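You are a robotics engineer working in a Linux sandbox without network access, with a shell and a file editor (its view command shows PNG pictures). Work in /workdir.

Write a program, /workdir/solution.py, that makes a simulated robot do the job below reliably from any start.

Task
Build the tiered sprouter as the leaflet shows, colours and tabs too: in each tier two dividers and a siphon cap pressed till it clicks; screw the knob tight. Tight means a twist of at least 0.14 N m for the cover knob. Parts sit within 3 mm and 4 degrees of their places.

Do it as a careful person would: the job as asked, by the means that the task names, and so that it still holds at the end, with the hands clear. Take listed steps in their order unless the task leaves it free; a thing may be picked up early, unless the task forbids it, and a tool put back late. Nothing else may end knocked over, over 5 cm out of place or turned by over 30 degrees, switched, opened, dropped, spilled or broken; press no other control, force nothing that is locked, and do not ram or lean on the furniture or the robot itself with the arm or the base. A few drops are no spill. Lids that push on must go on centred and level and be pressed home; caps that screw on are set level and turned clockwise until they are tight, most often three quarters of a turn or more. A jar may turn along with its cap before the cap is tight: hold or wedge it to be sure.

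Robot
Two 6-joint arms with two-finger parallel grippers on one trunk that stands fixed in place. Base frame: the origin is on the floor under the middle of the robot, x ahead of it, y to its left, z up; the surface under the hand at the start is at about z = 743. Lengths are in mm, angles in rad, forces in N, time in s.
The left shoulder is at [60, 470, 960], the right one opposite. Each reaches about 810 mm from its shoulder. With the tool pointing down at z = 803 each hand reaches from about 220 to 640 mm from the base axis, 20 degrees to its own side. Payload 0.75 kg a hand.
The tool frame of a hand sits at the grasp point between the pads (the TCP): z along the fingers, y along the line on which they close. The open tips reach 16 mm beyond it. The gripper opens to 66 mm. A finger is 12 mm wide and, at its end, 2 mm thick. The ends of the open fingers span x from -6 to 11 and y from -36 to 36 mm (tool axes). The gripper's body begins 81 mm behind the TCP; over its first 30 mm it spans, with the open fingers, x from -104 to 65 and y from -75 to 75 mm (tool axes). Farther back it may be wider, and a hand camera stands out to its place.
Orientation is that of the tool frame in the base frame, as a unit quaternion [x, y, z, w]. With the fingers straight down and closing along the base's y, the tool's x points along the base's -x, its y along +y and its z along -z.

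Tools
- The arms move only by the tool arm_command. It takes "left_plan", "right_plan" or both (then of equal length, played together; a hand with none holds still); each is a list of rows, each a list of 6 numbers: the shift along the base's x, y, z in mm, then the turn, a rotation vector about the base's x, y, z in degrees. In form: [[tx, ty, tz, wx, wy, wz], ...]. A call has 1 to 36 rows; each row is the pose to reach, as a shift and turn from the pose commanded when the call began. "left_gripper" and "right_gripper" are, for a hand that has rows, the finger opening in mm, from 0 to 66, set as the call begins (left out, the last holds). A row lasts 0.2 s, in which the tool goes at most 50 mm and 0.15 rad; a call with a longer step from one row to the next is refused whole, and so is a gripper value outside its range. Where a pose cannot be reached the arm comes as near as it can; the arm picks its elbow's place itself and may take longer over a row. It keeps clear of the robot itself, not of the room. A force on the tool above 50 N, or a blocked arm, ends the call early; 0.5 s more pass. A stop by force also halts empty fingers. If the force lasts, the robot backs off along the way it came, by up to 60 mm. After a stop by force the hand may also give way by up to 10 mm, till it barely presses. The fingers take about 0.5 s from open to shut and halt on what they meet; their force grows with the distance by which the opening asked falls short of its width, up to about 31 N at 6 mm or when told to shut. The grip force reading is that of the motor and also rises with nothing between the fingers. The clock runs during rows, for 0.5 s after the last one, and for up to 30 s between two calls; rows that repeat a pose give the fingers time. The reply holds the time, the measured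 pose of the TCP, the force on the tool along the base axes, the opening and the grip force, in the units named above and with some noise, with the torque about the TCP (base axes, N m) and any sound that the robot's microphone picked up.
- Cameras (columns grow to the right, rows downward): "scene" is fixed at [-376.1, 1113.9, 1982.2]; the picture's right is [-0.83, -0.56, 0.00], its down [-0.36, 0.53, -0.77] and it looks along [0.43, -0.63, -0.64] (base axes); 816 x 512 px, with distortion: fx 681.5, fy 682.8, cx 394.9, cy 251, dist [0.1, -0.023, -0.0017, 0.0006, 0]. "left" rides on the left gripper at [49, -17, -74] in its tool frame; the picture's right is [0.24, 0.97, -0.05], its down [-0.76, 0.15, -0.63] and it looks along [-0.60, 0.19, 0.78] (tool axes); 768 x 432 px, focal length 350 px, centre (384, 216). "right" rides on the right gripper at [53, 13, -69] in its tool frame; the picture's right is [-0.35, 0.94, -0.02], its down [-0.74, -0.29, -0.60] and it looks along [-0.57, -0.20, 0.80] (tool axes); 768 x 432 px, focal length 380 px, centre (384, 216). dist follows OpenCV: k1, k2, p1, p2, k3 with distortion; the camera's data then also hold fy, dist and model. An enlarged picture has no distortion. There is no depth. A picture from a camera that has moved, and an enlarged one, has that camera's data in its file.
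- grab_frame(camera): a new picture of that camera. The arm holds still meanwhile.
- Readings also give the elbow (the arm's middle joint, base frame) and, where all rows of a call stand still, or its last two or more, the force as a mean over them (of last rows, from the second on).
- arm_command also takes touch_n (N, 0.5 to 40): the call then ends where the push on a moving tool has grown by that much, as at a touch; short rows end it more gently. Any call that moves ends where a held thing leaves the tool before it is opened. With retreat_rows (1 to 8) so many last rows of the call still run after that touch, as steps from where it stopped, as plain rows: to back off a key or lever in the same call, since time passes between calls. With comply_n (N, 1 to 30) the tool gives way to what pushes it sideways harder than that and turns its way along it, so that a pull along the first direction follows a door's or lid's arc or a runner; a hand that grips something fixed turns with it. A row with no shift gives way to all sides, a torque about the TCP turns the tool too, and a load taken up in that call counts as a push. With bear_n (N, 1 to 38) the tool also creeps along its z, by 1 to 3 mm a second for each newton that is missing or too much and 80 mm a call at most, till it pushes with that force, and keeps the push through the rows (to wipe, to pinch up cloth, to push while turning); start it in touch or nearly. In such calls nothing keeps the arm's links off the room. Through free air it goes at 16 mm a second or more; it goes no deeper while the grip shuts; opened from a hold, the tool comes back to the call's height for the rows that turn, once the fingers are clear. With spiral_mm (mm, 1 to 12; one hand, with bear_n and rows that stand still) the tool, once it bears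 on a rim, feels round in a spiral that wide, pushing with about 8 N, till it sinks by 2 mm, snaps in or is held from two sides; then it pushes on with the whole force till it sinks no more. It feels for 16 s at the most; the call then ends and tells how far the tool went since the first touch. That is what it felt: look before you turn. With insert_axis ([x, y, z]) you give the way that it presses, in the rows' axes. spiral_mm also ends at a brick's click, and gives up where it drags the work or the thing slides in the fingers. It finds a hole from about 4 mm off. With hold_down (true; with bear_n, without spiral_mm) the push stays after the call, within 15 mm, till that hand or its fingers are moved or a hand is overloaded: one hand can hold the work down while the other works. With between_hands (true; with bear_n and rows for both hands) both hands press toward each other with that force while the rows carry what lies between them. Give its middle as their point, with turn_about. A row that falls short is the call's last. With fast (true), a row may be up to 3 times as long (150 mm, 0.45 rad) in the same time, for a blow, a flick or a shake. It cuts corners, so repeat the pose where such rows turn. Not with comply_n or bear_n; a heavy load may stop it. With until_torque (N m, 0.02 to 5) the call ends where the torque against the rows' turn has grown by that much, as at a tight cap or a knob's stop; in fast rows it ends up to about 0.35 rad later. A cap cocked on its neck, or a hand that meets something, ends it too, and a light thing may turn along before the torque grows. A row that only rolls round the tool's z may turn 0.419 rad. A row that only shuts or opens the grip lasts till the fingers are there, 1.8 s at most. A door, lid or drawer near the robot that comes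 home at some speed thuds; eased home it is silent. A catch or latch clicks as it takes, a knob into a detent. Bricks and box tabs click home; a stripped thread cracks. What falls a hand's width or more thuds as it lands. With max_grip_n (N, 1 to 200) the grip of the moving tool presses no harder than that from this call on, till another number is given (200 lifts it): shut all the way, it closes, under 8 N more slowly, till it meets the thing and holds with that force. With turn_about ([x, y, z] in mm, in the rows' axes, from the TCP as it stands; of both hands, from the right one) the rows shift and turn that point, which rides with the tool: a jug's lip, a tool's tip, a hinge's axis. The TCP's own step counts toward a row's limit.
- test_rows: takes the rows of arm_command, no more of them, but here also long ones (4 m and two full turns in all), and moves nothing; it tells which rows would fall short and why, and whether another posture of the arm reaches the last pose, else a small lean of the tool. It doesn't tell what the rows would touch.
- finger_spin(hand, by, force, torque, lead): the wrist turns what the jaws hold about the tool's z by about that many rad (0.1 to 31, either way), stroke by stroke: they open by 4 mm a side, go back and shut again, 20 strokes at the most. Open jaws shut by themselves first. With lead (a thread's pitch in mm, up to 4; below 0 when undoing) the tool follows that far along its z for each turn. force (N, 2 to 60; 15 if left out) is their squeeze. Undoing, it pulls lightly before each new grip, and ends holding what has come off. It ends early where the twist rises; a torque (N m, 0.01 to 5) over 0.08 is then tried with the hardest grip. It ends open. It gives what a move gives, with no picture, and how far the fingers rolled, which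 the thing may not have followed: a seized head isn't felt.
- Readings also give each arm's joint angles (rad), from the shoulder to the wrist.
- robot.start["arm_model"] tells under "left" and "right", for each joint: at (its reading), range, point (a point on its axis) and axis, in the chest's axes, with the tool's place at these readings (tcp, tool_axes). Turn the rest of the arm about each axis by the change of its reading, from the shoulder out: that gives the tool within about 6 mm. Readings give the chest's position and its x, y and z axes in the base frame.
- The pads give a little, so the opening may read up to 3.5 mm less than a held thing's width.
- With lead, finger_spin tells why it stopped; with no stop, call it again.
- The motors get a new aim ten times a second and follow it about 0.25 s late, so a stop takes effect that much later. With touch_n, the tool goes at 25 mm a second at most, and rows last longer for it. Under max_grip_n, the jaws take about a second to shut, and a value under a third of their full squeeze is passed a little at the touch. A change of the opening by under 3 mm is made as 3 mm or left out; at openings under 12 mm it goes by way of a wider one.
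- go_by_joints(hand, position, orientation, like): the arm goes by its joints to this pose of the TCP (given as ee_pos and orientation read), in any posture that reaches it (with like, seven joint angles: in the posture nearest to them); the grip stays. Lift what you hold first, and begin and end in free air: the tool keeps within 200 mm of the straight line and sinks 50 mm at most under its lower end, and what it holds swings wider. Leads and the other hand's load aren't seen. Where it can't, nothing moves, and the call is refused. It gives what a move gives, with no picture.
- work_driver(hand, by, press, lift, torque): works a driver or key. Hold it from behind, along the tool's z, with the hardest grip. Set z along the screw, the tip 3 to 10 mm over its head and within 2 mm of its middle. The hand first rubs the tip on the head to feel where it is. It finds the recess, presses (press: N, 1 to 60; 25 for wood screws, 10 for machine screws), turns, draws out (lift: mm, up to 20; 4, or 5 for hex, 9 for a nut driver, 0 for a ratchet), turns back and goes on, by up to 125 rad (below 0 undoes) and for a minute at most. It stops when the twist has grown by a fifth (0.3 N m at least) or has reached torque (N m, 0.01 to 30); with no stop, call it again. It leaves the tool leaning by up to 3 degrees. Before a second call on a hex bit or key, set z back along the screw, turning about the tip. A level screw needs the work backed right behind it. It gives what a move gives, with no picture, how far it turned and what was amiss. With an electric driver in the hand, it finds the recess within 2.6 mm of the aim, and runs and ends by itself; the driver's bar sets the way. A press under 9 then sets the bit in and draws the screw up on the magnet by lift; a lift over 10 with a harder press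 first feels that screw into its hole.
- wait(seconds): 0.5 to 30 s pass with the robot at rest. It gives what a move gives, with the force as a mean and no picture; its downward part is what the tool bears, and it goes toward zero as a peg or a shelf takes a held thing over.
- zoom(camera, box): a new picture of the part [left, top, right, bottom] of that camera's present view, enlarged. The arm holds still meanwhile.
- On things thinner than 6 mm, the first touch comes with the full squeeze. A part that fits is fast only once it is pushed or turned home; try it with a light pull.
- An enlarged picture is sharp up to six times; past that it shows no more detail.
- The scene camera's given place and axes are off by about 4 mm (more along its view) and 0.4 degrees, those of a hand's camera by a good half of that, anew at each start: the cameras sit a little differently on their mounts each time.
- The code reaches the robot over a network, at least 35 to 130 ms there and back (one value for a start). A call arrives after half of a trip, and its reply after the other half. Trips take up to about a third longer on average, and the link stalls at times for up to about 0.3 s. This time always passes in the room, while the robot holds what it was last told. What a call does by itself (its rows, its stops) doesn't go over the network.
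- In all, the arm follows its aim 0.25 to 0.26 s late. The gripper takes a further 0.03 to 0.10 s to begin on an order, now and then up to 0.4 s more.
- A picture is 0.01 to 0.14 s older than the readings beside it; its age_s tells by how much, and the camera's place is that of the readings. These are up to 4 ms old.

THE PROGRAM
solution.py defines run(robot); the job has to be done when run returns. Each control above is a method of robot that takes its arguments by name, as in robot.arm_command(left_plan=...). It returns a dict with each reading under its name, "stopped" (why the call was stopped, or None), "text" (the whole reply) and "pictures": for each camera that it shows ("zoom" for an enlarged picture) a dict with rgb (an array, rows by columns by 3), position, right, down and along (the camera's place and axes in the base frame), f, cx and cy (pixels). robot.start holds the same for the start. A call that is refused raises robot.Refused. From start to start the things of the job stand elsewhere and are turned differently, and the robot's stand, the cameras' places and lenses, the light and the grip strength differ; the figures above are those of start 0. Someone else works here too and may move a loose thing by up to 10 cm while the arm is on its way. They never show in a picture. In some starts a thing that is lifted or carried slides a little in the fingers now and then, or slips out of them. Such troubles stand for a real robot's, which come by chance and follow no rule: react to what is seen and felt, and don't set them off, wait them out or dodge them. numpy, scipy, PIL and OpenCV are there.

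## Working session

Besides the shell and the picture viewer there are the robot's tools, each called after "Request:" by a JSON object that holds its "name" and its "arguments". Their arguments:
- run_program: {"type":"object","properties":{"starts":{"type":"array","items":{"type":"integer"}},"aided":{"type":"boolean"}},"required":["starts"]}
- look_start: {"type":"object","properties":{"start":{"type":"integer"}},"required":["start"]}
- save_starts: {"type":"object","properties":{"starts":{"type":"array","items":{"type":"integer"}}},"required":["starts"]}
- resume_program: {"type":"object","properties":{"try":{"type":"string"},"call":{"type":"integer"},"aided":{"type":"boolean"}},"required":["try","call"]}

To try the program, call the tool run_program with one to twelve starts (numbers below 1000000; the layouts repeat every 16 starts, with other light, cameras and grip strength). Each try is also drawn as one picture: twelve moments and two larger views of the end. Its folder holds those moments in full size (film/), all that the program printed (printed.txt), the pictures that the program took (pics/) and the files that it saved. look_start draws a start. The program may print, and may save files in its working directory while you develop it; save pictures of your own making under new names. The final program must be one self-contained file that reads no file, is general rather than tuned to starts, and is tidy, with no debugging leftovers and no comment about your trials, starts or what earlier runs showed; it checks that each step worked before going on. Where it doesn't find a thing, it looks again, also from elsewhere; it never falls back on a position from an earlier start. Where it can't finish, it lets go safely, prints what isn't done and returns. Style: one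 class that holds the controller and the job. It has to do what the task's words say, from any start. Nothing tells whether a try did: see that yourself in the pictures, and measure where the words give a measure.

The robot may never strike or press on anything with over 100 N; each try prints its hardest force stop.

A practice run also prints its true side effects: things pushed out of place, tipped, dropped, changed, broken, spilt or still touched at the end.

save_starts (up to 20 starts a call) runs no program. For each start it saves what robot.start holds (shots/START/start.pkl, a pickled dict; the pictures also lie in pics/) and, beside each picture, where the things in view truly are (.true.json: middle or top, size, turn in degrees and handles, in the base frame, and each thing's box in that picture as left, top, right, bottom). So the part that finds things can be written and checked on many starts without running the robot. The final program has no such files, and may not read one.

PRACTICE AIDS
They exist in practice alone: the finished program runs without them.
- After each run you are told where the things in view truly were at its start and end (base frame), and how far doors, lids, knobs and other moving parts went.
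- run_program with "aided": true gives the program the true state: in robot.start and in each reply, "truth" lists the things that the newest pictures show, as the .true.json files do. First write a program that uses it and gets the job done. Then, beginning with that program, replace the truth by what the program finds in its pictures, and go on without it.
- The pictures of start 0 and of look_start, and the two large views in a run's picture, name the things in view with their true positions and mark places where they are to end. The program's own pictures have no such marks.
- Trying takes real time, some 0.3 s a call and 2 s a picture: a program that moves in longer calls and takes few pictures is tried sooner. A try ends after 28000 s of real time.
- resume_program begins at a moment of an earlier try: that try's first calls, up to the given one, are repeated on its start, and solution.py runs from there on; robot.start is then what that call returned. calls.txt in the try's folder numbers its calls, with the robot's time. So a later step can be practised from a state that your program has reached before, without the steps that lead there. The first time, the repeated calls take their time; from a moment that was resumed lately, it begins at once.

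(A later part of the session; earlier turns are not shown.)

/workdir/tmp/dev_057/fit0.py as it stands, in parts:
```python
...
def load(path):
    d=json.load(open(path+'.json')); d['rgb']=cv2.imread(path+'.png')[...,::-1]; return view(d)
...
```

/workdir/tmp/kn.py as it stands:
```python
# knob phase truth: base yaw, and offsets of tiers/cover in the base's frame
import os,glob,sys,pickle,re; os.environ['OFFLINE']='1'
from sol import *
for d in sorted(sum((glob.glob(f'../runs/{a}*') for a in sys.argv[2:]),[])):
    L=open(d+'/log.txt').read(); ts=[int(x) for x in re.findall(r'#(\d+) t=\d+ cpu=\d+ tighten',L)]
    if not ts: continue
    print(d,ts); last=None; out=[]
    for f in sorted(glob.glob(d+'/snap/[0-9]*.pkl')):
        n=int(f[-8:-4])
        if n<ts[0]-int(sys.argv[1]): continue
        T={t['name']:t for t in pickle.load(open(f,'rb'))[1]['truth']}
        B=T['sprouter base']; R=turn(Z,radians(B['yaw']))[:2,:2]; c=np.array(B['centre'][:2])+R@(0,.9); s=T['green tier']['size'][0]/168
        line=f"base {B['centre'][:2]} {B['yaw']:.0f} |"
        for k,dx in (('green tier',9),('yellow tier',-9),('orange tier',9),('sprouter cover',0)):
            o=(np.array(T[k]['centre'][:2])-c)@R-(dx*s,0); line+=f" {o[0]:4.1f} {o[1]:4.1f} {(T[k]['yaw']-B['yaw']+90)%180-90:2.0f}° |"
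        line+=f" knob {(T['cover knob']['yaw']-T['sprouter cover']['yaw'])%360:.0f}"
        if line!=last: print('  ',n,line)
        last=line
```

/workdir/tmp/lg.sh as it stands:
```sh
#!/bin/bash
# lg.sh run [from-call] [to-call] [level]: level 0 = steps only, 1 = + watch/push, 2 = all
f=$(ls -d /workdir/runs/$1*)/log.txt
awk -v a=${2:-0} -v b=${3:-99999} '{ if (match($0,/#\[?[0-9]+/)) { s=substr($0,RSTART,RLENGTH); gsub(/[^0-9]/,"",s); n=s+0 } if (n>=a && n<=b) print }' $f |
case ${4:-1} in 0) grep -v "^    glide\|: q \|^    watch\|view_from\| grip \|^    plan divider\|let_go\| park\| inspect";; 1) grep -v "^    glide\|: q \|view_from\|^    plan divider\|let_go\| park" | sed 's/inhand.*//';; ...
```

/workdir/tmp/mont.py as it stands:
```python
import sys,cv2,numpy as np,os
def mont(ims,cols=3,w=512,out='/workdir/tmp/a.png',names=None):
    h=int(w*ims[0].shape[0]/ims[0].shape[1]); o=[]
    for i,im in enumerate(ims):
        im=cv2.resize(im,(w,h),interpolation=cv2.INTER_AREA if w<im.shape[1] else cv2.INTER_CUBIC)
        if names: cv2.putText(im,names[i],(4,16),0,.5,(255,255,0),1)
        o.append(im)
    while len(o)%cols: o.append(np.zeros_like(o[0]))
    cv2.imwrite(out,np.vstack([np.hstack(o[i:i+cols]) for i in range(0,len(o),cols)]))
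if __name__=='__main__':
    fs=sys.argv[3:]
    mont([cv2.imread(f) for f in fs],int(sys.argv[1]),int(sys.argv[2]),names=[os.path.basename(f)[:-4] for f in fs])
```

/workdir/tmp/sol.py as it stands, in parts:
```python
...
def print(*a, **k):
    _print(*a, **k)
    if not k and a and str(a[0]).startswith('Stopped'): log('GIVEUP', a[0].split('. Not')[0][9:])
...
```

Request:
{"name": "run_program", "arguments": {"starts": [139,140,141,142,143,144,145,146,147,148,149,150], "aided": true}}

```text
start 139: the program ran to its end; ended at 1303 s after 864 calls; force stops 0; side effects: none; picture: runs/059_start139/film.png
truly, at the start (base frame, mm): sprouter base middle [401.0, 53.0, 765.0], turned 72.0 degrees; green tier middle [484.0, 267.0, 773.0], turned -90.0 degrees; bed divider middle [334.0, -354.0, 764.0], turned 78.0 degrees; bed divider middle [357.0, -405.0, 764.0], turned -110.0 degrees; yellow tier middle [501.0, -263.0, 772.0], turned -81.0 degrees; bed divider middle [357.0, -438.0, 764.0], turned 89.0 degrees; bed divider middle [497.0, -372.0, 764.0], turned 103.0 degrees; orange tier middle [373.0, -263.0, 772.0], turned -83.0 degrees; bed divider middle [475.0, -417.0, 764.0], turned 108.0 degrees; bed divider middle [516.0, -433.0, 764.0], turned 96.0 degrees; sprouter cover middle [345.0, 266.0, 768.0], turned 89.0 degrees; siphon cap middle [609.0, 308.0, 753.0], turned -32.0 degrees; siphon cap middle [485.0, 447.0, 761.0], turned -102.0 degrees; siphon cap middle [352.0, 424.0, 761.0], turned -85.0 degrees; cover knob middle [292.0, 391.0, 763.0], turned 69.0 degrees; divider board middle [428.0, -309.0, 754.0], turned -91.0 degrees
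truly, at the end (base frame, mm): sprouter base middle [339.0, 39.0, 765.0], turned 150.0 degrees; green tier middle [331.0, 42.0, 799.0], turned 150.0 degrees; yellow tier middle [347.0, 33.0, 832.0], turned -30.0 degrees; orange tier middle [331.0, 42.0, 865.0], turned 150.0 degrees; sprouter cover middle [338.0, 38.0, 893.0], turned 150.0 degrees; cover knob middle [338.0, 38.0, 908.0], turned 97.0 degrees; siphon board middle [412.0, 328.0, 749.0], turned -89.0 degrees; divider board middle [428.0, -309.0, 754.0], turned -91.0 degrees
The sprouter is built and its knob is tight.

start 140: the program ran to its end; ended at 1275 s after 888 calls; force stops 0; side effects: none; picture: runs/059_start140/film.png
truly, at the start (base frame, mm): sprouter base middle [478.0, 6.0, 753.0], turned 100.0 degrees; green tier middle [414.0, -240.0, 760.0], turned 100.0 degrees; bed divider middle [428.0, -355.0, 752.0], turned 91.0 degrees; bed divider middle [438.0, -376.0, 752.0], turned 94.0 degrees; yellow tier middle [553.0, 231.0, 760.0], turned -99.0 degrees; bed divider middle [419.0, -423.0, 752.0], turned 111.0 degrees; bed divider middle [560.0, -330.0, 752.0], turned 53.0 degrees; orange tier middle [577.0, -219.0, 760.0], turned -87.0 degrees; bed divider middle [568.0, -387.0, 752.0], turned 91.0 degrees; bed divider middle [576.0, -421.0, 752.0], turned 105.0 degrees; sprouter cover middle [401.0, 249.0, 756.0], turned 83.0 degrees; siphon cap middle [612.0, 341.0, 749.0], turned -109.0 degrees; siphon cap middle [549.0, 397.0, 749.0], turned 47.0 degrees; siphon cap middle [442.0, 343.0, 749.0], turned 142.0 degrees; cover knob middle [371.0, 358.0, 750.0], turned -126.0 degrees; divider board middle [497.0, -291.0, 742.0], turned -89.0 degrees
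truly, at the end (base frame, mm): sprouter base middle [410.0, 71.0, 753.0], turned 164.0 degrees; green tier middle [401.0, 73.0, 787.0], turned 164.0 degrees; yellow tier middle [417.0, 68.0, 820.0], turned -17.0 degrees; orange tier middle [401.0, 73.0, 853.0], turned 162.0 degrees; sprouter cover middle [409.0, 71.0, 881.0], turned -18.0 degrees; cover knob middle [409.0, 71.0, 896.0], turned 103.0 degrees; divider board middle [497.0, -292.0, 742.0], turned -89.0 degrees; siphon board middle [486.0, 283.0, 737.0], turned -96.0 degrees
The sprouter is built and its knob is tight.

start 141: the program ran to its end; ended at 1275 s after 850 calls; force stops 0; side effects: none; picture: runs/059_start141/film.png
truly, at the start (base frame, mm): sprouter base middle [445.0, -65.0, 759.0], turned -22.0 degrees; green tier middle [486.0, -264.0, 766.0], turned -79.0 degrees; bed divider middle [350.0, -395.0, 758.0], turned 86.0 degrees; bed divider middle [348.0, -425.0, 758.0], turned 93.0 degrees; yellow tier middle [520.0, 150.0, 767.0], turned 83.0 degrees; bed divider middle [313.0, -455.0, 758.0], turned 92.0 degrees; bed divider middle [464.0, -397.0, 758.0], turned 96.0 degrees; orange tier middle [353.0, -283.0, 766.0], turned 89.0 degrees; bed divider middle [489.0, -427.0, 758.0], turned 81.0 degrees; bed divider middle [451.0, -484.0, 758.0], turned 99.0 degrees; sprouter cover middle [364.0, 189.0, 762.0], turned 74.0 degrees; siphon cap middle [588.0, 313.0, 755.0], turned -179.0 degrees; siphon cap middle [553.0, 365.0, 755.0], turned 80.0 degrees; siphon cap middle [348.0, 381.0, 755.0], turned 63.0 degrees; cover knob middle [401.0, 392.0, 757.0], turned 21.0 degrees; divider board middle [411.0, -345.0, 748.0], turned -94.0 degrees
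truly, at the end (base frame, mm): sprouter base middle [337.0, -11.0, 759.0], turned -18.0 degrees; green tier middle [346.0, -13.0, 792.0], turned -18.0 degrees; yellow tier middle [330.0, -7.0, 825.0], turned 161.0 degrees; orange tier middle [346.0, -13.0, 857.0], turned -20.0 degrees; sprouter cover middle [338.0, -10.0, 885.0], turned -20.0 degrees; cover knob middle [338.0, -10.0, 900.0], turned 8.0 degrees; divider board middle [411.0, -345.0, 748.0], turned -94.0 degrees; siphon board middle [462.0, 224.0, 743.0], turned -98.0 degrees
The sprouter is built and its knob is tight.

start 142: the program ran to its end; ended at 1331 s after 897 calls; force stops 0; side effects: none; picture: runs/059_start142/film.png
truly, at the start (base frame, mm): sprouter base middle [373.0, 69.0, 757.0], turned -57.0 degrees; green tier middle [274.0, 279.0, 764.0], turned 100.0 degrees; bed divider middle [400.0, -259.0, 756.0], turned -78.0 degrees; bed divider middle [406.0, -328.0, 756.0], turned 93.0 degrees; yellow tier middle [533.0, -153.0, 764.0], turned -85.0 degrees; bed divider middle [416.0, -350.0, 756.0], turned 98.0 degrees; bed divider middle [567.0, -251.0, 756.0], turned 98.0 degrees; orange tier middle [394.0, -150.0, 764.0], turned 101.0 degrees; bed divider middle [561.0, -289.0, 756.0], turned 99.0 degrees; bed divider middle [559.0, -311.0, 756.0], turned 97.0 degrees; sprouter cover middle [428.0, 306.0, 759.0], turned -35.0 degrees; siphon cap middle [453.0, 484.0, 752.0], turned -24.0 degrees; siphon cap middle [329.0, 477.0, 752.0], turned 153.0 degrees; siphon cap middle [235.0, 412.0, 752.0], turned -101.0 degrees; cover knob middle [235.0, 475.0, 753.0], turned 96.0 degrees; divider board middle [468.0, -211.0, 746.0], turned -82.0 degrees
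truly, at the end (base frame, mm): sprouter base middle [352.0, 53.0, 757.0], turned -29.0 degrees; green tier middle [360.0, 50.0, 791.0], turned -29.0 degrees; yellow tier middle [345.0, 58.0, 824.0], turned 150.0 degrees; orange tier middle [360.0, 49.0, 857.0], turned -31.0 degrees; sprouter cover middle [353.0, 54.0, 886.0], turned -31.0 degrees; cover knob middle [353.0, 54.0, 900.0], turned 148.0 degrees; siphon board middle [341.0, 349.0, 740.0], turned -80.0 degrees; divider board middle [468.0, -211.0, 746.0], turned -82.0 degrees
The sprouter is built and its knob is tight.

start 143: the program ran to its end; ended at 1258 s after 839 calls; force stops 0; side effects: none; picture: runs/059_start143/film.png
truly, at the start (base frame, mm): sprouter base middle [430.0, -25.0, 766.0], turned -44.0 degrees; green tier middle [340.0, 199.0, 774.0], turned -80.0 degrees; bed divider middle [388.0, -421.0, 765.0], turned 101.0 degrees; bed divider middle [389.0, -445.0, 765.0], turned -84.0 degrees; yellow tier middle [481.0, 247.0, 774.0], turned 114.0 degrees; bed divider middle [402.0, -478.0, 765.0], turned 107.0 degrees; bed divider middle [533.0, -394.0, 765.0], turned 96.0 degrees; orange tier middle [527.0, -264.0, 773.0], turned -92.0 degrees; bed divider middle [536.0, -430.0, 765.0], turned -68.0 degrees; bed divider middle [540.0, -466.0, 765.0], turned 96.0 degrees; sprouter cover middle [371.0, -274.0, 769.0], turned -172.0 degrees; siphon cap middle [565.0, 361.0, 753.0], turned -102.0 degrees; siphon cap middle [482.0, 416.0, 761.0], turned 174.0 degrees; siphon cap middle [383.0, 354.0, 761.0], turned 83.0 degrees; cover knob middle [257.0, 341.0, 763.0], turned -51.0 degrees; divider board middle [452.0, -335.0, 754.0], turned -84.0 degrees
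truly, at the end (base frame, mm): sprouter base middle [318.0, -8.0, 766.0], turned 1.0 degrees; green tier middle [326.0, -7.0, 802.0], turned 1.0 degrees; yellow tier middle [307.0, -8.0, 837.0], turned -179.0 degrees; orange tier middle [326.0, -8.0, 872.0], turned 0.0 degrees; sprouter cover middle [317.0, -8.0, 903.0], turned 180.0 degrees; cover knob middle [317.0, -8.0, 918.0], turned -102.0 degrees; divider board middle [452.0, -335.0, 754.0], turned -84.0 degrees; siphon board middle [405.0, 257.0, 749.0], turned -75.0 degrees
The sprouter is built and its knob is tight.

start 144: the program ran to its end; ended at 1301 s after 846 calls; force stops 0; side effects: none; picture: runs/059_start144/film.png
truly, at the start (base frame, mm): sprouter base middle [462.0, 69.0, 765.0], turned 125.0 degrees; green tier middle [489.0, 279.0, 772.0], turned 101.0 degrees; bed divider middle [414.0, -337.0, 764.0], turned 106.0 degrees; bed divider middle [419.0, -367.0, 764.0], turned 97.0 degrees; yellow tier middle [376.0, -219.0, 772.0], turned 115.0 degrees; bed divider middle [417.0, -414.0, 764.0], turned 99.0 degrees; bed divider middle [555.0, -330.0, 764.0], turned 99.0 degrees; orange tier middle [534.0, -190.0, 772.0], turned -73.0 degrees; bed divider middle [554.0, -377.0, 764.0], turned 105.0 degrees; bed divider middle [570.0, -402.0, 764.0], turned 101.0 degrees; sprouter cover middle [358.0, 253.0, 767.0], turned -78.0 degrees; siphon cap middle [483.0, 399.0, 760.0], turned -14.0 degrees; siphon cap middle [481.0, 463.0, 760.0], turned 129.0 degrees; siphon cap middle [340.0, 431.0, 760.0], turned -74.0 degrees; cover knob middle [285.0, 352.0, 761.0], turned -162.0 degrees; divider board middle [467.0, -269.0, 753.0], turned -81.0 degrees
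truly, at the end (base frame, mm): sprouter base middle [345.0, 40.0, 765.0], turned 151.0 degrees; green tier middle [336.0, 43.0, 800.0], turned 151.0 degrees; yellow tier middle [352.0, 33.0, 834.0], turned -29.0 degrees; orange tier middle [336.0, 42.0, 868.0], turned 151.0 degrees; sprouter cover middle [343.0, 38.0, 897.0], turned -29.0 degrees; cover knob middle [343.0, 38.0, 912.0], turned -163.0 degrees; siphon board middle [412.0, 319.0, 748.0], turned -78.0 degrees; divider board middle [467.0, -269.0, 753.0], turned -81.0 degrees
The sprouter is built and its knob is tight.

start 145: the program ran to its end; ended at 1334 s after 884 calls; force stops 0; side effects: none; picture: runs/059_start145/film.png
truly, at the start (base frame, mm): sprouter base middle [415.0, -53.0, 753.0], turned 83.0 degrees; green tier middle [520.0, -262.0, 761.0], turned -85.0 degrees; bed divider middle [350.0, -413.0, 752.0], turned 71.0 degrees; bed divider middle [343.0, -463.0, 752.0], turned -95.0 degrees; yellow tier middle [370.0, -260.0, 761.0], turned 99.0 degrees; bed divider middle [350.0, -488.0, 752.0], turned 90.0 degrees; bed divider middle [493.0, -406.0, 752.0], turned 81.0 degrees; orange tier middle [365.0, 166.0, 760.0], turned 81.0 degrees; bed divider middle [526.0, -433.0, 752.0], turned 87.0 degrees; bed divider middle [523.0, -475.0, 752.0], turned 93.0 degrees; sprouter cover middle [507.0, 146.0, 755.0], turned -89.0 degrees; siphon cap middle [591.0, 253.0, 747.0], turned -145.0 degrees; siphon cap middle [563.0, 370.0, 739.0], turned -150.0 degrees; siphon cap middle [298.0, 370.0, 739.0], turned 165.0 degrees; cover knob middle [420.0, 372.0, 749.0], turned -33.0 degrees; divider board middle [428.0, -344.0, 741.0], turned -90.0 degrees
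truly, at the end (base frame, mm): sprouter base middle [341.0, -12.0, 753.0], turned -17.0 degrees; green tier middle [352.0, -13.0, 791.0], turned -17.0 degrees; yellow tier middle [334.0, -7.0, 827.0], turned 163.0 degrees; orange tier middle [352.0, -13.0, 864.0], turned -17.0 degrees; sprouter cover middle [342.0, -11.0, 896.0], turned 163.0 degrees; cover knob middle [342.0, -11.0, 912.0], turned -6.0 degrees; divider board middle [428.0, -344.0, 741.0], turned -90.0 degrees; siphon board middle [465.0, 236.0, 735.0], turned -100.0 degrees
The sprouter is built and its knob is tight.

start 146: the program ran to its end; ended at 1395 s after 938 calls; force stops 0; side effects: none; picture: runs/059_start146/film.png
truly, at the start (base frame, mm): sprouter base middle [470.0, -48.0, 771.0], turned -127.0 degrees; green tier middle [545.0, 202.0, 778.0], turned 89.0 degrees; bed divider middle [338.0, -382.0, 770.0], turned 85.0 degrees; bed divider middle [329.0, -436.0, 770.0], turned 83.0 degrees; yellow tier middle [389.0, 207.0, 778.0], turned 88.0 degrees; bed divider middle [333.0, -472.0, 770.0], turned -117.0 degrees; bed divider middle [466.0, -419.0, 770.0], turned 93.0 degrees; orange tier middle [491.0, -285.0, 779.0], turned 73.0 degrees; bed divider middle [479.0, -454.0, 770.0], turned 83.0 degrees; bed divider middle [464.0, -505.0, 770.0], turned 85.0 degrees; sprouter cover middle [336.0, -271.0, 774.0], turned 85.0 degrees; siphon cap middle [604.0, 308.0, 765.0], turned -30.0 degrees; siphon cap middle [591.0, 350.0, 765.0], turned -24.0 degrees; siphon cap middle [452.0, 437.0, 757.0], turned 106.0 degrees; cover knob middle [335.0, 407.0, 759.0], turned -142.0 degrees; divider board middle [417.0, -341.0, 759.0], turned -97.0 degrees
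truly, at the end (base frame, mm): sprouter base middle [341.0, -23.0, 771.0], turned 175.0 degrees; green tier middle [331.0, -23.0, 808.0], turned 174.0 degrees; yellow tier middle [350.0, -24.0, 844.0], turned -6.0 degrees; bed divider middle [366.0, -26.0, 880.0], turned 174.0 degrees; orange tier middle [332.0, -22.0, 880.0], turned 173.0 degrees; bed divider middle [315.0, -20.0, 880.0], turned 173.0 degrees; sprouter cover middle [341.0, -24.0, 911.0], turned 173.0 degrees; siphon cap middle [289.0, -17.0, 880.0], turned -99.0 degrees; cover knob middle [341.0, -24.0, 927.0], turned 123.0 degrees; divider board middle [417.0, -341.0, 759.0], turned -97.0 degrees; siphon board middle [476.0, 222.0, 753.0], turned -86.0 degrees
The sprouter is built and its knob is tight.

start 147: the program ran to its end; ended at 1494 s after 945 calls; force stops 0; side effects: none; picture: runs/059_start147/film.png
truly, at the start (base frame, mm): sprouter base middle [433.0, 11.0, 758.0], turned 65.0 degrees; green tier middle [473.0, -195.0, 765.0], turned 91.0 degrees; bed divider middle [503.0, -381.0, 757.0], turned 82.0 degrees; bed divider middle [509.0, -413.0, 757.0], turned 79.0 degrees; yellow tier middle [446.0, 348.0, 765.0], turned 10.0 degrees; bed divider middle [488.0, -461.0, 757.0], turned 85.0 degrees; bed divider middle [642.0, -361.0, 757.0], turned 94.0 degrees; orange tier middle [607.0, -191.0, 765.0], turned 85.0 degrees; bed divider middle [664.0, -382.0, 757.0], turned 95.0 degrees; bed divider middle [640.0, -453.0, 757.0], turned 88.0 degrees; sprouter cover middle [474.0, 196.0, 760.0], turned -162.0 degrees; siphon cap middle [563.0, 383.0, 744.0], turned 105.0 degrees; siphon cap middle [444.0, 464.0, 744.0], turned 160.0 degrees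; siphon cap middle [318.0, 141.0, 752.0], turned 166.0 degrees; divider board middle [561.0, -298.0, 746.0], turned -86.0 degrees; siphon board middle [395.0, 263.0, 740.0], turned 11.0 degrees
truly, at the end (base frame, mm): sprouter base middle [361.0, 21.0, 758.0], turned 0.0 degrees; green tier middle [371.0, 22.0, 794.0], turned 0.0 degrees; yellow tier middle [352.0, 22.0, 830.0], turned 179.0 degrees; orange tier middle [372.0, 21.0, 866.0], turned -2.0 degrees; sprouter cover middle [362.0, 22.0, 897.0], turned 178.0 degrees; cover knob middle [362.0, 22.0, 912.0], turned 149.0 degrees; siphon board middle [396.0, 263.0, 740.0], turned 11.0 degrees; divider board middle [561.0, -298.0, 746.0], turned -86.0 degrees
The sprouter is built and its knob is tight.

start 148: the program ran to its end; ended at 1305 s after 845 calls; force stops 0; side effects: none; picture: runs/059_start148/film.png
truly, at the start (base frame, mm): sprouter base middle [423.0, -43.0, 761.0], turned 167.0 degrees; green tier middle [517.0, -303.0, 769.0], turned 79.0 degrees; bed divider middle [348.0, -400.0, 760.0], turned 88.0 degrees; bed divider middle [303.0, -442.0, 760.0], turned 75.0 degrees; yellow tier middle [359.0, -287.0, 769.0], turned 79.0 degrees; bed divider middle [290.0, -494.0, 760.0], turned 78.0 degrees; bed divider middle [479.0, -420.0, 760.0], turned -111.0 degrees; orange tier middle [410.0, 179.0, 768.0], turned 99.0 degrees; bed divider middle [477.0, -483.0, 760.0], turned -96.0 degrees; bed divider middle [442.0, -526.0, 760.0], turned 74.0 degrees; sprouter cover middle [559.0, 150.0, 764.0], turned 86.0 degrees; siphon cap middle [553.0, 273.0, 756.0], turned -121.0 degrees; siphon cap middle [582.0, 337.0, 756.0], turned -124.0 degrees;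 siphon cap middle [347.0, 399.0, 748.0], turned 175.0 degrees; cover knob middle [418.0, 380.0, 751.0], turned 6.0 degrees; divider board middle [412.0, -362.0, 749.0], turned -105.0 degrees
truly, at the end (base frame, mm): sprouter base middle [339.0, -21.0, 761.0], turned 164.0 degrees; green tier middle [330.0, -19.0, 798.0], turned 164.0 degrees; yellow tier middle [349.0, -24.0, 834.0], turned -16.0 degrees; orange tier middle [330.0, -18.0, 869.0], turned 164.0 degrees; sprouter cover middle [339.0, -20.0, 900.0], turned -17.0 degrees; cover knob middle [339.0, -20.0, 916.0], turned 15.0 degrees; divider board middle [412.0, -361.0, 749.0], turned -105.0 degrees; siphon board middle [493.0, 210.0, 743.0], turned -96.0 degrees
The sprouter is built and its knob is tight.

start 149: the program ran to its end; ended at 1426 s after 931 calls; force stops 0; side effects: none; picture: runs/059_start149/film.png
truly, at the start (base frame, mm): sprouter base middle [417.0, 42.0, 763.0], turned -160.0 degrees; green tier middle [525.0, -186.0, 770.0], turned 85.0 degrees; bed divider middle [358.0, -306.0, 762.0], turned 86.0 degrees; bed divider middle [383.0, -342.0, 762.0], turned 83.0 degrees; yellow tier middle [405.0, 244.0, 771.0], turned -103.0 degrees; bed divider middle [339.0, -386.0, 762.0], turned -116.0 degrees; bed divider middle [521.0, -325.0, 762.0], turned 86.0 degrees; orange tier middle [386.0, -204.0, 770.0], turned -100.0 degrees; bed divider middle [516.0, -382.0, 762.0], turned -117.0 degrees; bed divider middle [483.0, -427.0, 762.0], turned 83.0 degrees; sprouter cover middle [546.0, 252.0, 766.0], turned 72.0 degrees; siphon cap middle [656.0, 403.0, 750.0], turned 12.0 degrees; siphon cap middle [657.0, 447.0, 750.0], turned -161.0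 degrees; siphon cap middle [388.0, 375.0, 758.0], turned -83.0 degrees; cover knob middle [363.0, 449.0, 760.0], turned 88.0 degrees; divider board middle [449.0, -266.0, 751.0], turned -100.0 degrees
truly, at the end (base frame, mm): sprouter base middle [372.0, 50.0, 763.0], turned 165.0 degrees; green tier middle [363.0, 52.0, 799.0], turned 165.0 degrees; yellow tier middle [381.0, 47.0, 834.0], turned -16.0 degrees; orange tier middle [364.0, 52.0, 869.0], turned 164.0 degrees; sprouter cover middle [372.0, 50.0, 900.0], turned -17.0 degrees; cover knob middle [372.0, 50.0, 915.0], turned 6.0 degrees; siphon board middle [473.0, 308.0, 746.0], turned -91.0 degrees; divider board middle [449.0, -267.0, 751.0], turned -100.0 degrees
The sprouter is built and its knob is tight.

start 150: the program ran to its end; ended at 1337 s after 892 calls; force stops 0; side effects: none; picture: runs/059_start150/film.png
truly, at the start (base frame, mm): sprouter base middle [445.0, -31.0, 763.0], turned -75.0 degrees; green tier middle [582.0, -211.0, 771.0], turned 104.0 degrees; bed divider middle [427.0, -395.0, 762.0], turned 116.0 degrees; bed divider middle [447.0, -422.0, 762.0], turned 99.0 degrees; yellow tier middle [333.0, 130.0, 770.0], turned -67.0 degrees; bed divider middle [438.0, -465.0, 762.0], turned -60.0 degrees; bed divider middle [606.0, -341.0, 762.0], turned -67.0 degrees; orange tier middle [466.0, 209.0, 770.0], turned 114.0 degrees; bed divider middle [601.0, -399.0, 762.0], turned 99.0 degrees; bed divider middle [623.0, -426.0, 762.0], turned 100.0 degrees; sprouter cover middle [433.0, -246.0, 766.0], turned 90.0 degrees; siphon cap middle [464.0, 350.0, 757.0], turned -88.0 degrees; siphon cap middle [459.0, 415.0, 757.0], turned -12.0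 degrees; siphon cap middle [301.0, 397.0, 749.0], turned -22.0 degrees; cover knob middle [330.0, 362.0, 759.0], turned -147.0 degrees; divider board middle [508.0, -304.0, 751.0], turned -81.0 degrees
truly, at the end (base frame, mm): sprouter base middle [344.0, -39.0, 763.0], turned -166.0 degrees; green tier middle [335.0, -42.0, 801.0], turned -166.0 degrees; yellow tier middle [355.0, -37.0, 838.0], turned 13.0 degrees; orange tier middle [336.0, -42.0, 874.0], turned -168.0 degrees; sprouter cover middle [345.0, -40.0, 906.0], turned -168.0 degrees; cover knob middle [345.0, -40.0, 922.0], turned 56.0 degrees; siphon board middle [389.0, 266.0, 745.0], turned -78.0 degrees; divider board middle [508.0, -304.0, 751.0], turned -81.0 degrees
The sprouter is built and its knob is tight.
```

```bash
cd /workdir; python3 tmp/su.py 059 | cut -c1-420; cd tmp; for s in 139 140 141 142 143 144 145 146 147 148 149 150; do python3 kn.py 45 059_start$s | tail -1; done
```

```text
059/139 52 Bps |84 Tp:. |118 Dp:.:. |158 Dp:.:. |201 C!Lrps?p:. |265 Tp:.~ |301 Dp:.~:.~ |343 Dp:.~:. |388 Crpsp:.~ |441 Tp:. |473 Dp:.:.~ |518 Dp:.:.~ |558 Crpsp:.~ |605 Vp:.~ |639 Kp:.oooooooot END 864 1303.3
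059/140 44 Bps |75 Tp!:. |108 Dp:.:. |149 Dp:.:. |190 Crpsp:. |241 Tp:. |278 Dp:.:.~ |327 Dp:.:. |363 Crpsp:. |409 Tp:.~ |445 Dp:.:. |486 Dp:.:.~ |532 Crpsrpsp:.P#P |641 Vp:. |672 Kp:.ooooootot END 888 1275.1
059/141 60 Bps |89 Tp:. |119 Dp:.:. |160 Dp:.:. |200 Crpsp:.~ |257 Tp:. |290 Dp:.:. |333 Dp:.:. |370 Crpsp:.P |440 Tp:. |474 Dp:.:. |509 Dp:.:. |549 Crpsrpsp:.~ |615 Vp:. |646 Kp:.ooooooot END 850 1275.4
059/142 80 Bps! |112 T?p:. |153 Dp:.~:. |195 Dp:.~:. |233 Crpsp:.~ |286 Tp:. |321 Dp:.:. |369 Dp:.~:. |415 Crpsrpsp:. |477 Tp:. |509 Dp:.~:.~ |560 Dp:.~:. |602 Crpsrpsp:. |666 Vp:. |697 Kp:.ooooooot END 897 1331.4
059/143 52 Bps |86 Tp:. |119 Dp:.:. |158 Dp:.:. |196 Crpsp:. |251 Tp:. |286 Dp:.~:. |327 Dp:.:. |365 Crpsp:.~ |414 Tp:. |447 Dp:.:. |483 Dp:.:.~ |522 Crpsrpsp:. |587 Vp:.~ |620 Kp:.oooooooot END 839 1258.0
059/144 44 Bps |75 Tp:.~ |110 Dp:.~:.~ |152 Dp:.:.~ |202 Crpsp:. |252 Tp:. |280 Dp:.:. |320 Dp:.~:.~ |364 Crpsp:. |409 Tp:. |436 Dp:.:. |482 Dp:.~:. |523 CrpsL?rpsp:.~ |594 Vp:. |628 Kp:.ooooooot END 846 1301.2
059/145 50 Bps |81 Tp:. |114 Dp:.~:. |154 Dp:.~:. |197 Crpsp:. |249 Tp:. |282 Dp:.:. |323 Dp:.~:.~ |364 Crpsrpsp:. |435 TpL?p:. |474 Dp:.~:. |514 Dp:.:. |551 Crpsrpsp:.~~ |620 VpL?p:.~ |657 Kp:.ooooooot END 884 1333.6
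059/146 46 BpsL? |85 Tp:.~~.~~ |138 Dp:.~:. |183 Dp:.:. |223 Crpsp:.~ |280 Tp:. |311 Dp:.~:.~ |358 Dp:.:. |394 CrpsL?rpsp:.~ |465 Tp:. |493 Dp:.:. |534 Dp:.~:. |578 Crpsrpsp:. |641 V!p:. |672 Kp:.k.k.k.k.ooooooot END 938 1395.2
059/147 58 Bp!!s |91 TpL?p:. |133 Dp:.:.~ |175 Dp:.:.~ |219 CrpsL?p:.~ |277 Tp:.~ |312 Dp:.:. |356 Dp:.~:. |397 Crpsp:.~ |442 Tp:.~ |473 Dp:.~:.~ |516 Dp:.:. |559 CrpsrpsL?p:.~ |631 Vp:.~ |665 KrpL?rpsL?rpsp:.kooooooooot END 945 1494.4
059/148 54 Bps |85 Tp:.~ |117 Dp:.:.~ |154 Dp:.~:.~ |200 Crpsp:.~ |255 Tp:.~ |288 Dp:.~:. |330 Dp:.~:. |369 Crpsp:. |415 Tp:.~ |454 Dp:.:.~ |498 Dp:.~:. |538 Crpsrpsp:. |602 Vp:.~ |639 Kp:.ooooooot END 845 1304.6
059/149 66 Bps |96 Tp:. |125 Dp:.~:.~ |170 Dp:.~:.~ |217 Crpsp:.P# |288 Tp:. |324 Dp:.:.~ |361 Dp:.:. |400 Crpsp:.P |464 Tp:. |493 Dp:.~:. |536 Dp:.:. |575 Crpsrpsp:.~P |664 Vp:. |693 Kp:.ooooooooot END 931 1425.7
059/150 50 Bps |84 Tp:. |115 Dp:.~:. |154 Dp:.:. |197 Crpsp:.~ |251 TpL?p:. |292 Dp:.~:. |334 Dp:.:. |371 CrpL?rpsp:.~ |437 TpL?p:. |481 Dp:.:. |525 Dp:.:.~ |567 Crpsrpsp:.~ |644 Vp:.~ |678 KrpL?p:.ooooooot END 892 1337.3
   858 base [339.0, 39.0] 150 | -0.3  0.5  0° | -1.2  0.3  0° | -0.3  0.5  0° |  0.4  0.5  0° | knob 307
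   882 base [410.0, 71.0] 164 |  0.5 -0.3  0° |  1.2  0.1 -1° |  0.5 -0.3 -2° |  1.0 -0.6 -2° | knob 121
   844 base [337.0, -11.0] -18 |  0.6 -0.0  0° |  0.7  0.7 -1° |  0.6 -0.0 -2° |  0.6  0.4 -2° | knob 28
   880 base [352.0, 53.0] -29 | -0.3  0.4  0° |  0.2  0.1 -1° |  0.2 -0.5 -2° |  0.4  0.5 -2° | knob 179
   833 base [318.0, -8.0] 1 | -1.3 -0.0  0° | -1.7 -0.7  0° | -1.3 -1.0 -1° | -1.0 -0.9 -1° | knob 78
   840 base [345.0, 40.0] 151 |  0.3  0.8  0° | -0.5  1.8  0° | -0.2  1.7  0° |  0.8  1.8  0° | knob 226
   878 base [341.0, -12.0] -17 |  1.1  1.4  0° |  1.5  1.8  0° |  1.1  1.4  0° |  0.7  0.3  0° | knob 191
   932 base [341.0, -23.0] 175 |  0.5 -0.0 -1° |  0.4 -0.7 -1° | -0.4 -1.1 -2° | -0.1  0.1 -2° | knob 310
   939 base [361.0, 21.0] 0 |  0.6  0.1  0° |  0.4  0.1 -1° |  1.6 -0.9 -2° |  1.0  0.1 -2° | knob 331
   839 base [339.0, -21.0] 164 | -0.2 -0.3  0° | -1.0 -0.8  0° |  0.0 -1.3  0° |  0.3 -1.9 -1° | knob 32
   921 base [372.0, 50.0] 165 | -0.1 -0.5  0° | -0.2 -0.3 -1° | -1.0 -0.8 -1° |  0.0 -0.9 -2° | knob 23
   886 base [344.0, -39.0] -166 | -0.2 -0.2  0° | -1.5 -0.2 -1° | -1.2  0.1 -2° | -0.7  0.3 -2° | knob 224
```

```bash
cd /workdir/tmp && cat > mv.py <<'E'
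import sys,glob,pickle,os; os.environ['OFFLINE']='1'
from sol import *
for r in sys.argv[2:]:
    last=None
    for f in sorted(glob.glob(f'/workdir/runs/{r}/snap/[0-9]*.pkl')):
        m=pickle.load(open(f,'rb'))[1]
        for t in m.get('truth') or []:
            if t['name']==sys.argv[1]:
                c=np.r_[t['centre'],t['yaw']]
                if last is None or abs(c-last).max()>1.5: print(r,f[-8:-4],'(prev seen',None if last is None else pf,')',c); last=c
                pf=f[-8:-4]
E
python3 mv.py "siphon board" 057_start134 059_start150
```

```text
057_start134 0006 (prev seen None ) [383. 234. 745. -72.]
057_start134 0081 (prev seen 0064 ) [382. 260. 745. -73.]
057_start134 0399 (prev seen 0392 ) [383. 257. 745. -73.]
057_start134 0582 (prev seen 0575 ) [381. 258. 745. -73.]
057_start134 0590 (prev seen 0582 ) [383. 258. 745. -73.]
059_start150 0006 (prev seen None ) [383. 234. 745. -72.]
059_start150 0075 (prev seen 0059 ) [388. 261. 745. -76.]
059_start150 0386 (prev seen 0384 ) [388. 268. 745. -77.]
059_start150 0587 (prev seen 0580 ) [389. 266. 745. -78.]
```

```bash
cd /workdir && W=170 tmp/lg.sh 059_start150 50 84 2 | head -70; ls runs/059_start150/ov | head -40 | tr '\n' ' '; W=150 tmp/lg.sh 059_start150 371 392 2 | head -40
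```

```text
  #[50] l orange tier: q 0.77 sc 0.63 sh 0.51 su 1 at [469. 211. 771.] err [2.6 2.  0.6] yaw 0.4 tilt 0.1/0
  #[50] l siphon cap 1: q 0.45 sc 0.50 sh 1.00 su 2 at [298. 400. 763.] err [-3.2  2.7 13.5] tilt 2.5/90
  #[50] l siphon cap 1: q 0.89 sc 0.91 sh 1.00 su 3 at [303. 399. 750.] err [1.6 1.5 0.8] tilt 92.8/90
  #[50] l siphon cap 1: q 0.62 sc 0.64 sh 1.00 su 7 at [297. 400. 764.] err [-4.   2.5 15.2] tilt 172.9/90
  #[50] l siphon cap 2: q 0.67 sc 0.70 sh 1.00 su 6 at [456. 417. 762.] err [-3.5  1.9  5.3] tilt 6.4/90
  #[50] l siphon cap 2: q 0.90 sc 0.94 sh 1.00 su 1 at [463. 417. 755.] err [ 3.6  1.9 -2.2] tilt 90.0/90
  #[50] l siphon cap 2: q 0.68 sc 0.72 sh 1.00 su 3 at [456. 417. 759.] err [-2.7  2.1  1.9] tilt 175.1/90
  #[50] l siphon cap 3: q 0.51 sc 0.53 sh 1.00 su 1 at [457. 355. 764.] err [-7.   5.2  7.3] tilt 1.0/90
  #[50] l siphon cap 3: q 0.87 sc 0.90 sh 1.00 su 1 at [468. 352. 755.] err [ 3.7  1.7 -1.5] tilt 91.1/90
  #[50] l siphon cap 3: q 0.50 sc 0.52 sh 1.00 su 2 at [462. 355. 761.] err [-1.9  5.   4.2] tilt 177.7/90
  #[50] l knob: q 1.00 sc 1.00 sh 1.00 su 0 at [332. 363. 760.] err [1.5 1.4 0.6] tilt 1.3/0
  #[50] l knob: q 0.98 sc 0.99 sh 1.00 su 9 at [332. 363. 760.] err [2.5 1.  1. ] tilt 54.3/0
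  #[50] l knob: q 1.00 sc 1.00 sh 1.00 su 0 at [332. 363. 762.] err [1.5 1.4 2.7] tilt 179.4/0
#50 t=113 place_base
#50 t=113 inspect base
#50 t=113 view_from right [393.57, -44.75, 763.07] 260 45 0.27
  #[52] r base: q 0.87 sc 0.82 sh 0.87 su 2 at [451. -29. 763.] err [ 5.5  2.  -0.2] yaw -179.7 tilt 0.2/0
    mark base 0.0 1.0 flip 
#52 t=118 view_from right [393.66, -44.63, 762.61] 260 45 0.57
  #[54] r base: q 0.89 sc 0.81 sh 0.83 su 1 at [449. -30. 763.] err [ 3.6  1.4 -0.5] yaw 0.3 tilt 0.2/0
    mark base 1.0 2.0  
    plan base: right cost 10.8 tilts 0 0 w 5.9 goal [350. -40. 740.] lean 0 yaw -165 cpu 0.0
#54 t=120 pick .
  #[56] r base: q 0.78 sc 0.61 sh 0.31 su 1 at [449. -30. 763.] err [ 3.6  0.9 -0.4] yaw 0.9 tilt 0.2/0
    glide x2 off [-0.6 -0.3 -0.4] [-0.1 -0.3 -0.1] F [0.7 0.6 0.3] w 25.9
  #[59] r base: q 0.79 sc 0.57 sh 0.26 su 1 at [448. -30. 763.] err [ 3.3  1.3 -0.4] yaw 1.4 tilt 0.2/0
    glide x3 off [-0.4 -0.2  0.3] [-0.3 -0.1 -0.2] F [ 5.   4.4 -3.4] w 25.9
    #63 grip (0,) w 6.1 N 29.5 F [9.5 8.4 0.3]
    glide x3 off [ -3.8  -3.7 -13.7] [-1.   0.9  0.1] F [  6.7   4.4 -11. ] w 6.7
#66 t=137 set_down . [350.0, -40.0, 740.0]
    route lack 245 hindered False
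#66 t=137 park left
    route lack 244 hindered False
    glide x1 off [-0.7  2.2  3.2] [ 0.4 -0.   0.2] F [-0.6  1.2 -1.1] w 6.7
    glide x1 off [-0.1  1.5  3.6] [ 0.  -0.3 -0.1] F [-1.6 -1.8  2.2] w 6.1
#70 t=148 let_go . frame 1 [350.0, -40.0, 740.0] [3.0, 3.0, 0.5, 0.0, 0.0, 0.05]
    #72 grip ((26.410381743684724),) w 26.2 N 0.1 F [2.9 2.8 1. ]
    glide x1 off [1.1 0.  0.5] [ 0.1 -0.1  0.1] F [-0.7  0.1 -5.1] w 26.2
    #74 grip (66.0,) w 65.9 N 0.0 F [-0.5 -1.8 -3.8]
  #[75] r base: q 0.77 sc 0.75 sh 0.32 su 0 at [349. -39. 762.] err [ 4.3 -0.3 -0.6] yaw 0.0 tilt 0.1/0
#75 t=154 view_from right [349.54, -40.25, 762.38] 240 55 0.28
  #[77] r base: q 0.88 sc 0.81 sh 0.95 su 1 at [349. -38. 763.] err [ 4.4  0.6 -0.3] yaw -0.0 tilt 0.1/0
#77 t=159 view_from right [349.54, -40.25, 762.38] 240 55 1.68
  #[79] r base: q 0.76 sc 0.73 sh 0.78 su 2 at [349. -38. 763.] err [ 4.3  1.4 -0.1] yaw -0.1 tilt 0.1/0
#79 t=162 park right
#80 t=167 view_from left [349.54, -40.25, 762.38] 240 55 -1.75
  #[82] l base: q 0.83 sc 0.80 sh 0.80 su 1 at [349. -38. 763.] err [ 4.5  1.4 -0.1] yaw -0.1 tilt 0.0/0
#82 t=171 view_from left [349.54, -40.25, 762.38] 240 55 -0.35
  #[84] l base: q 0.78 sc 0.79 sh 0.80 su 1 at [349. -37. 763.] err [ 4.4  1.5 -0.1] yaw -0.1 tilt 0.1/0
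#84 t=175 add ['green tier'] base [0.0, 0.0, 36.0]
    plan green tier: right cost 2.1 tilts 0 0 w 2.6 goal [350. -38. 779.] lean 0 yaw -165 cpu 0.0
#84 t=175 view_from left [349.67, -38.4, 772.6] 310 40 -1.05 .
0006.jpg 0008.jpg 0010.jpg 0012.jpg 0014.jpg 0016.jpg 0019.jpg 0021.jpg 0023.jpg 0025.jpg 0027.jpg 0029.jpg 0031.jpg 0034.jpg 0036.jpg 0038.jpg 0040.jpg 0042.jpg 0044.jpg 0046.jpg 0048.jpg 0050.jpg 0052.jpg 0054.jpg 0056.jpg 0059.jpg 0075.jpg 0077.jpg 0079.jpg 0082.jpg 0084.jpg 0087.jpg 0090.jpg 0094.jpg 0096.jpg 0097.jpg 0099.jpg 0100.jpg 0107.jpg 0108.jpg #371 t=547 add ['siphon cap 1', 'siphon cap 2', 'siphon cap 3'] yellow tier [50.0, 0.0, 10.0]
#371 t=547 restage ['siphon cap 1', 'siphon cap 2']
    plan siphon cap 1: left cost 5.4 tilts 23 52 w 17.2 goal [420. 372. 752.] lean 16 yaw -90 cpu 0.3
    plan siphon cap 2: left cost 9.6 tilts 8 0 w 21.5 goal [424. 448. 749.] lean 90 yaw 120 cpu 0.2
#371 t=547 pick .
  #[373] l siphon cap 1: q 0.98 sc 0.99 sh 1.00 su 0 at [308. 419. 751.] err [1.  1.8 2.1] tilt 90.0/90
    glide x2 off [ 0.4 -0.5 -0.3] [-0.   0.2  0.3] F [ 0.6 -0.4  1.6] w 31.0
  #[376] l siphon cap 1: q 0.98 sc 0.98 sh 1.00 su 1 at [308. 419. 751.] err [1.  1.7 1.8] tilt 89.6/90
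    glide x3 off [ 1.5 -0.2  5.7] [-0.3  0.3 -0.3] F [-2.7  1.3 18.7] w 31.0
    #380 grip (0,) w 0.0 N 22.7 F [-3.2 -1.4 21. ]
    #381 grip ((31.19779601730943),) w 31.0 N 0.1 F [ 3.9 -0.8 -0.2]
    glide x1 off [ 0.5  0.1 -1.1] [-0.2 -0.5  0. ] F [ 5.  -0.9 -3.9] w 31.0
#382 t=564 lose siphon cap 1
  #382 pick FAILED
#382 t=564 search ['siphon cap 1'] .
#382 t=564 view_from left [307.98, 418.68, 749.22] 330 68
  #[384] l siphon cap 1: q 0.49 sc 0.52 sh 1.00 su 9 at [271. 429. 767.] err [-1.8  5.4 18.2] tilt 7.5/89
  #[384] l siphon cap 1: q 0.93 sc 0.94 sh 1.00 su 3 at [275. 423. 749.] err [ 2.5 -0.9  0.3] tilt 89.0/89
  #[384] l siphon cap 1: q 0.45 sc 0.48 sh 1.00 su 15 at [271. 428. 763.] err [-1.6  4.4 14.3] tilt 169.3/89
#384 t=567 inspect siphon cap 1
#384 t=567 view_from left [275.46, 423.05, 749.33] 170 62 -0.21
  #[386] l siphon cap 1: q 0.88 sc 0.91 sh 1.00 su 0 at [274. 425. 751.] err [0.9 0.8 2.2] tilt 88.9/89
  #[386] l siphon cap 1: q 0.28 sc 0.31 sh 1.00 su 22 at [266. 426. 766.] err [-7.5  1.9 17. ] tilt 12.9/89
  #[386] l siphon cap 1: q 0.88 sc 0.91 sh 1.00 su 1 at [274. 425. 752.] err [0.9 0.8 2.6] tilt 88.9/89
  #[386] l siphon cap 1: q 0.68 sc 0.73 sh 1.00 su 8 at [275. 423. 745.] err [ 2.  -0.7 -3.5] tilt 98.6/89
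  #[386] l siphon cap 1: q 0.47 sc 0.48 sh 1.00 su 21 at [271. 425. 754.] err [-1.6  1.2  5.2] tilt 167.5/89
  #[386] l siphon cap 1: q 0.67 sc 0.70 sh 1.00 su 13 at [275. 423. 747.] err [ 1.6 -0.5 -2.3] tilt 98.7/89
#386 t=570 restage ['siphon cap 1', 'siphon cap 2']
    plan siphon cap 1: left cost 4.7 tilts 37 43 w 17.2 goal [384. 444. 742.] lean 8 yaw 90 cpu 0.2
    plan siphon cap 2: left cost 9.6 tilts 7 0 w 21.5 goal [424. 448. 749.] lean 90 yaw 120 cpu 0.1
#386 t=570 pick .
  #[388] l siphon cap 1: q 0.96 sc 0.97 sh 1.00 su 0 at [274. 424. 751.] err [1.  0.4 1.9] tilt 89.0/89
    glide x2 off [-0.4 -0.4  0.2] [-0.1  0.3  0.1] F [ 1.9 -0.3  0. ] w 31.0
  #[391] l siphon cap 1: q 0.99 sc 0.99 sh 1.00 su 0 at [274. 424. 751.] err [1.  0.5 1.7] tilt 89.2/89
    glide x3 off [0.5 0.8 0.2] [-0.1  0.2 -0.3] F [-3.1  2.3  8. ] w 30.7
```

```bash
cd /workdir && ls runs/059_start150/film | head -20 | tr '\n' ' '; R=runs/059_start150; python3 tmp/mont.py 3 620 $R/film/$(ls $R/film | sed -n 2p) $R/film/$(ls $R/film | sed -n 4p) $R/film/$(ls $R/film | sed -n 5p) $R/ov/0054.jpg $R/ov/0059.jpg $R/ov/0079.jpg; sed -n 60,72p $R/calls.txt | cut -c1-330
```

```text
00_0s.png 01_41s.png 02_91s.png 03_163s.png 04_231s.png 05_319s.png 06_442s.png 07_606s.png 08_793s.png 09_977s.png 10_1155s.png 11_1337s.png 60 128.0 s arm_command
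61 129.4 s arm_command
62 130.8 s arm_command
63 131.9 s arm_command
64 133.7 s arm_command
65 135.3 s arm_command
66 136.8 s arm_command
67 138.8 s arm_command
68 145.2 s arm_command
69 146.8 s arm_command
70 148.4 s arm_command
71 149.6 s arm_command
72 151.2 s arm_command
```

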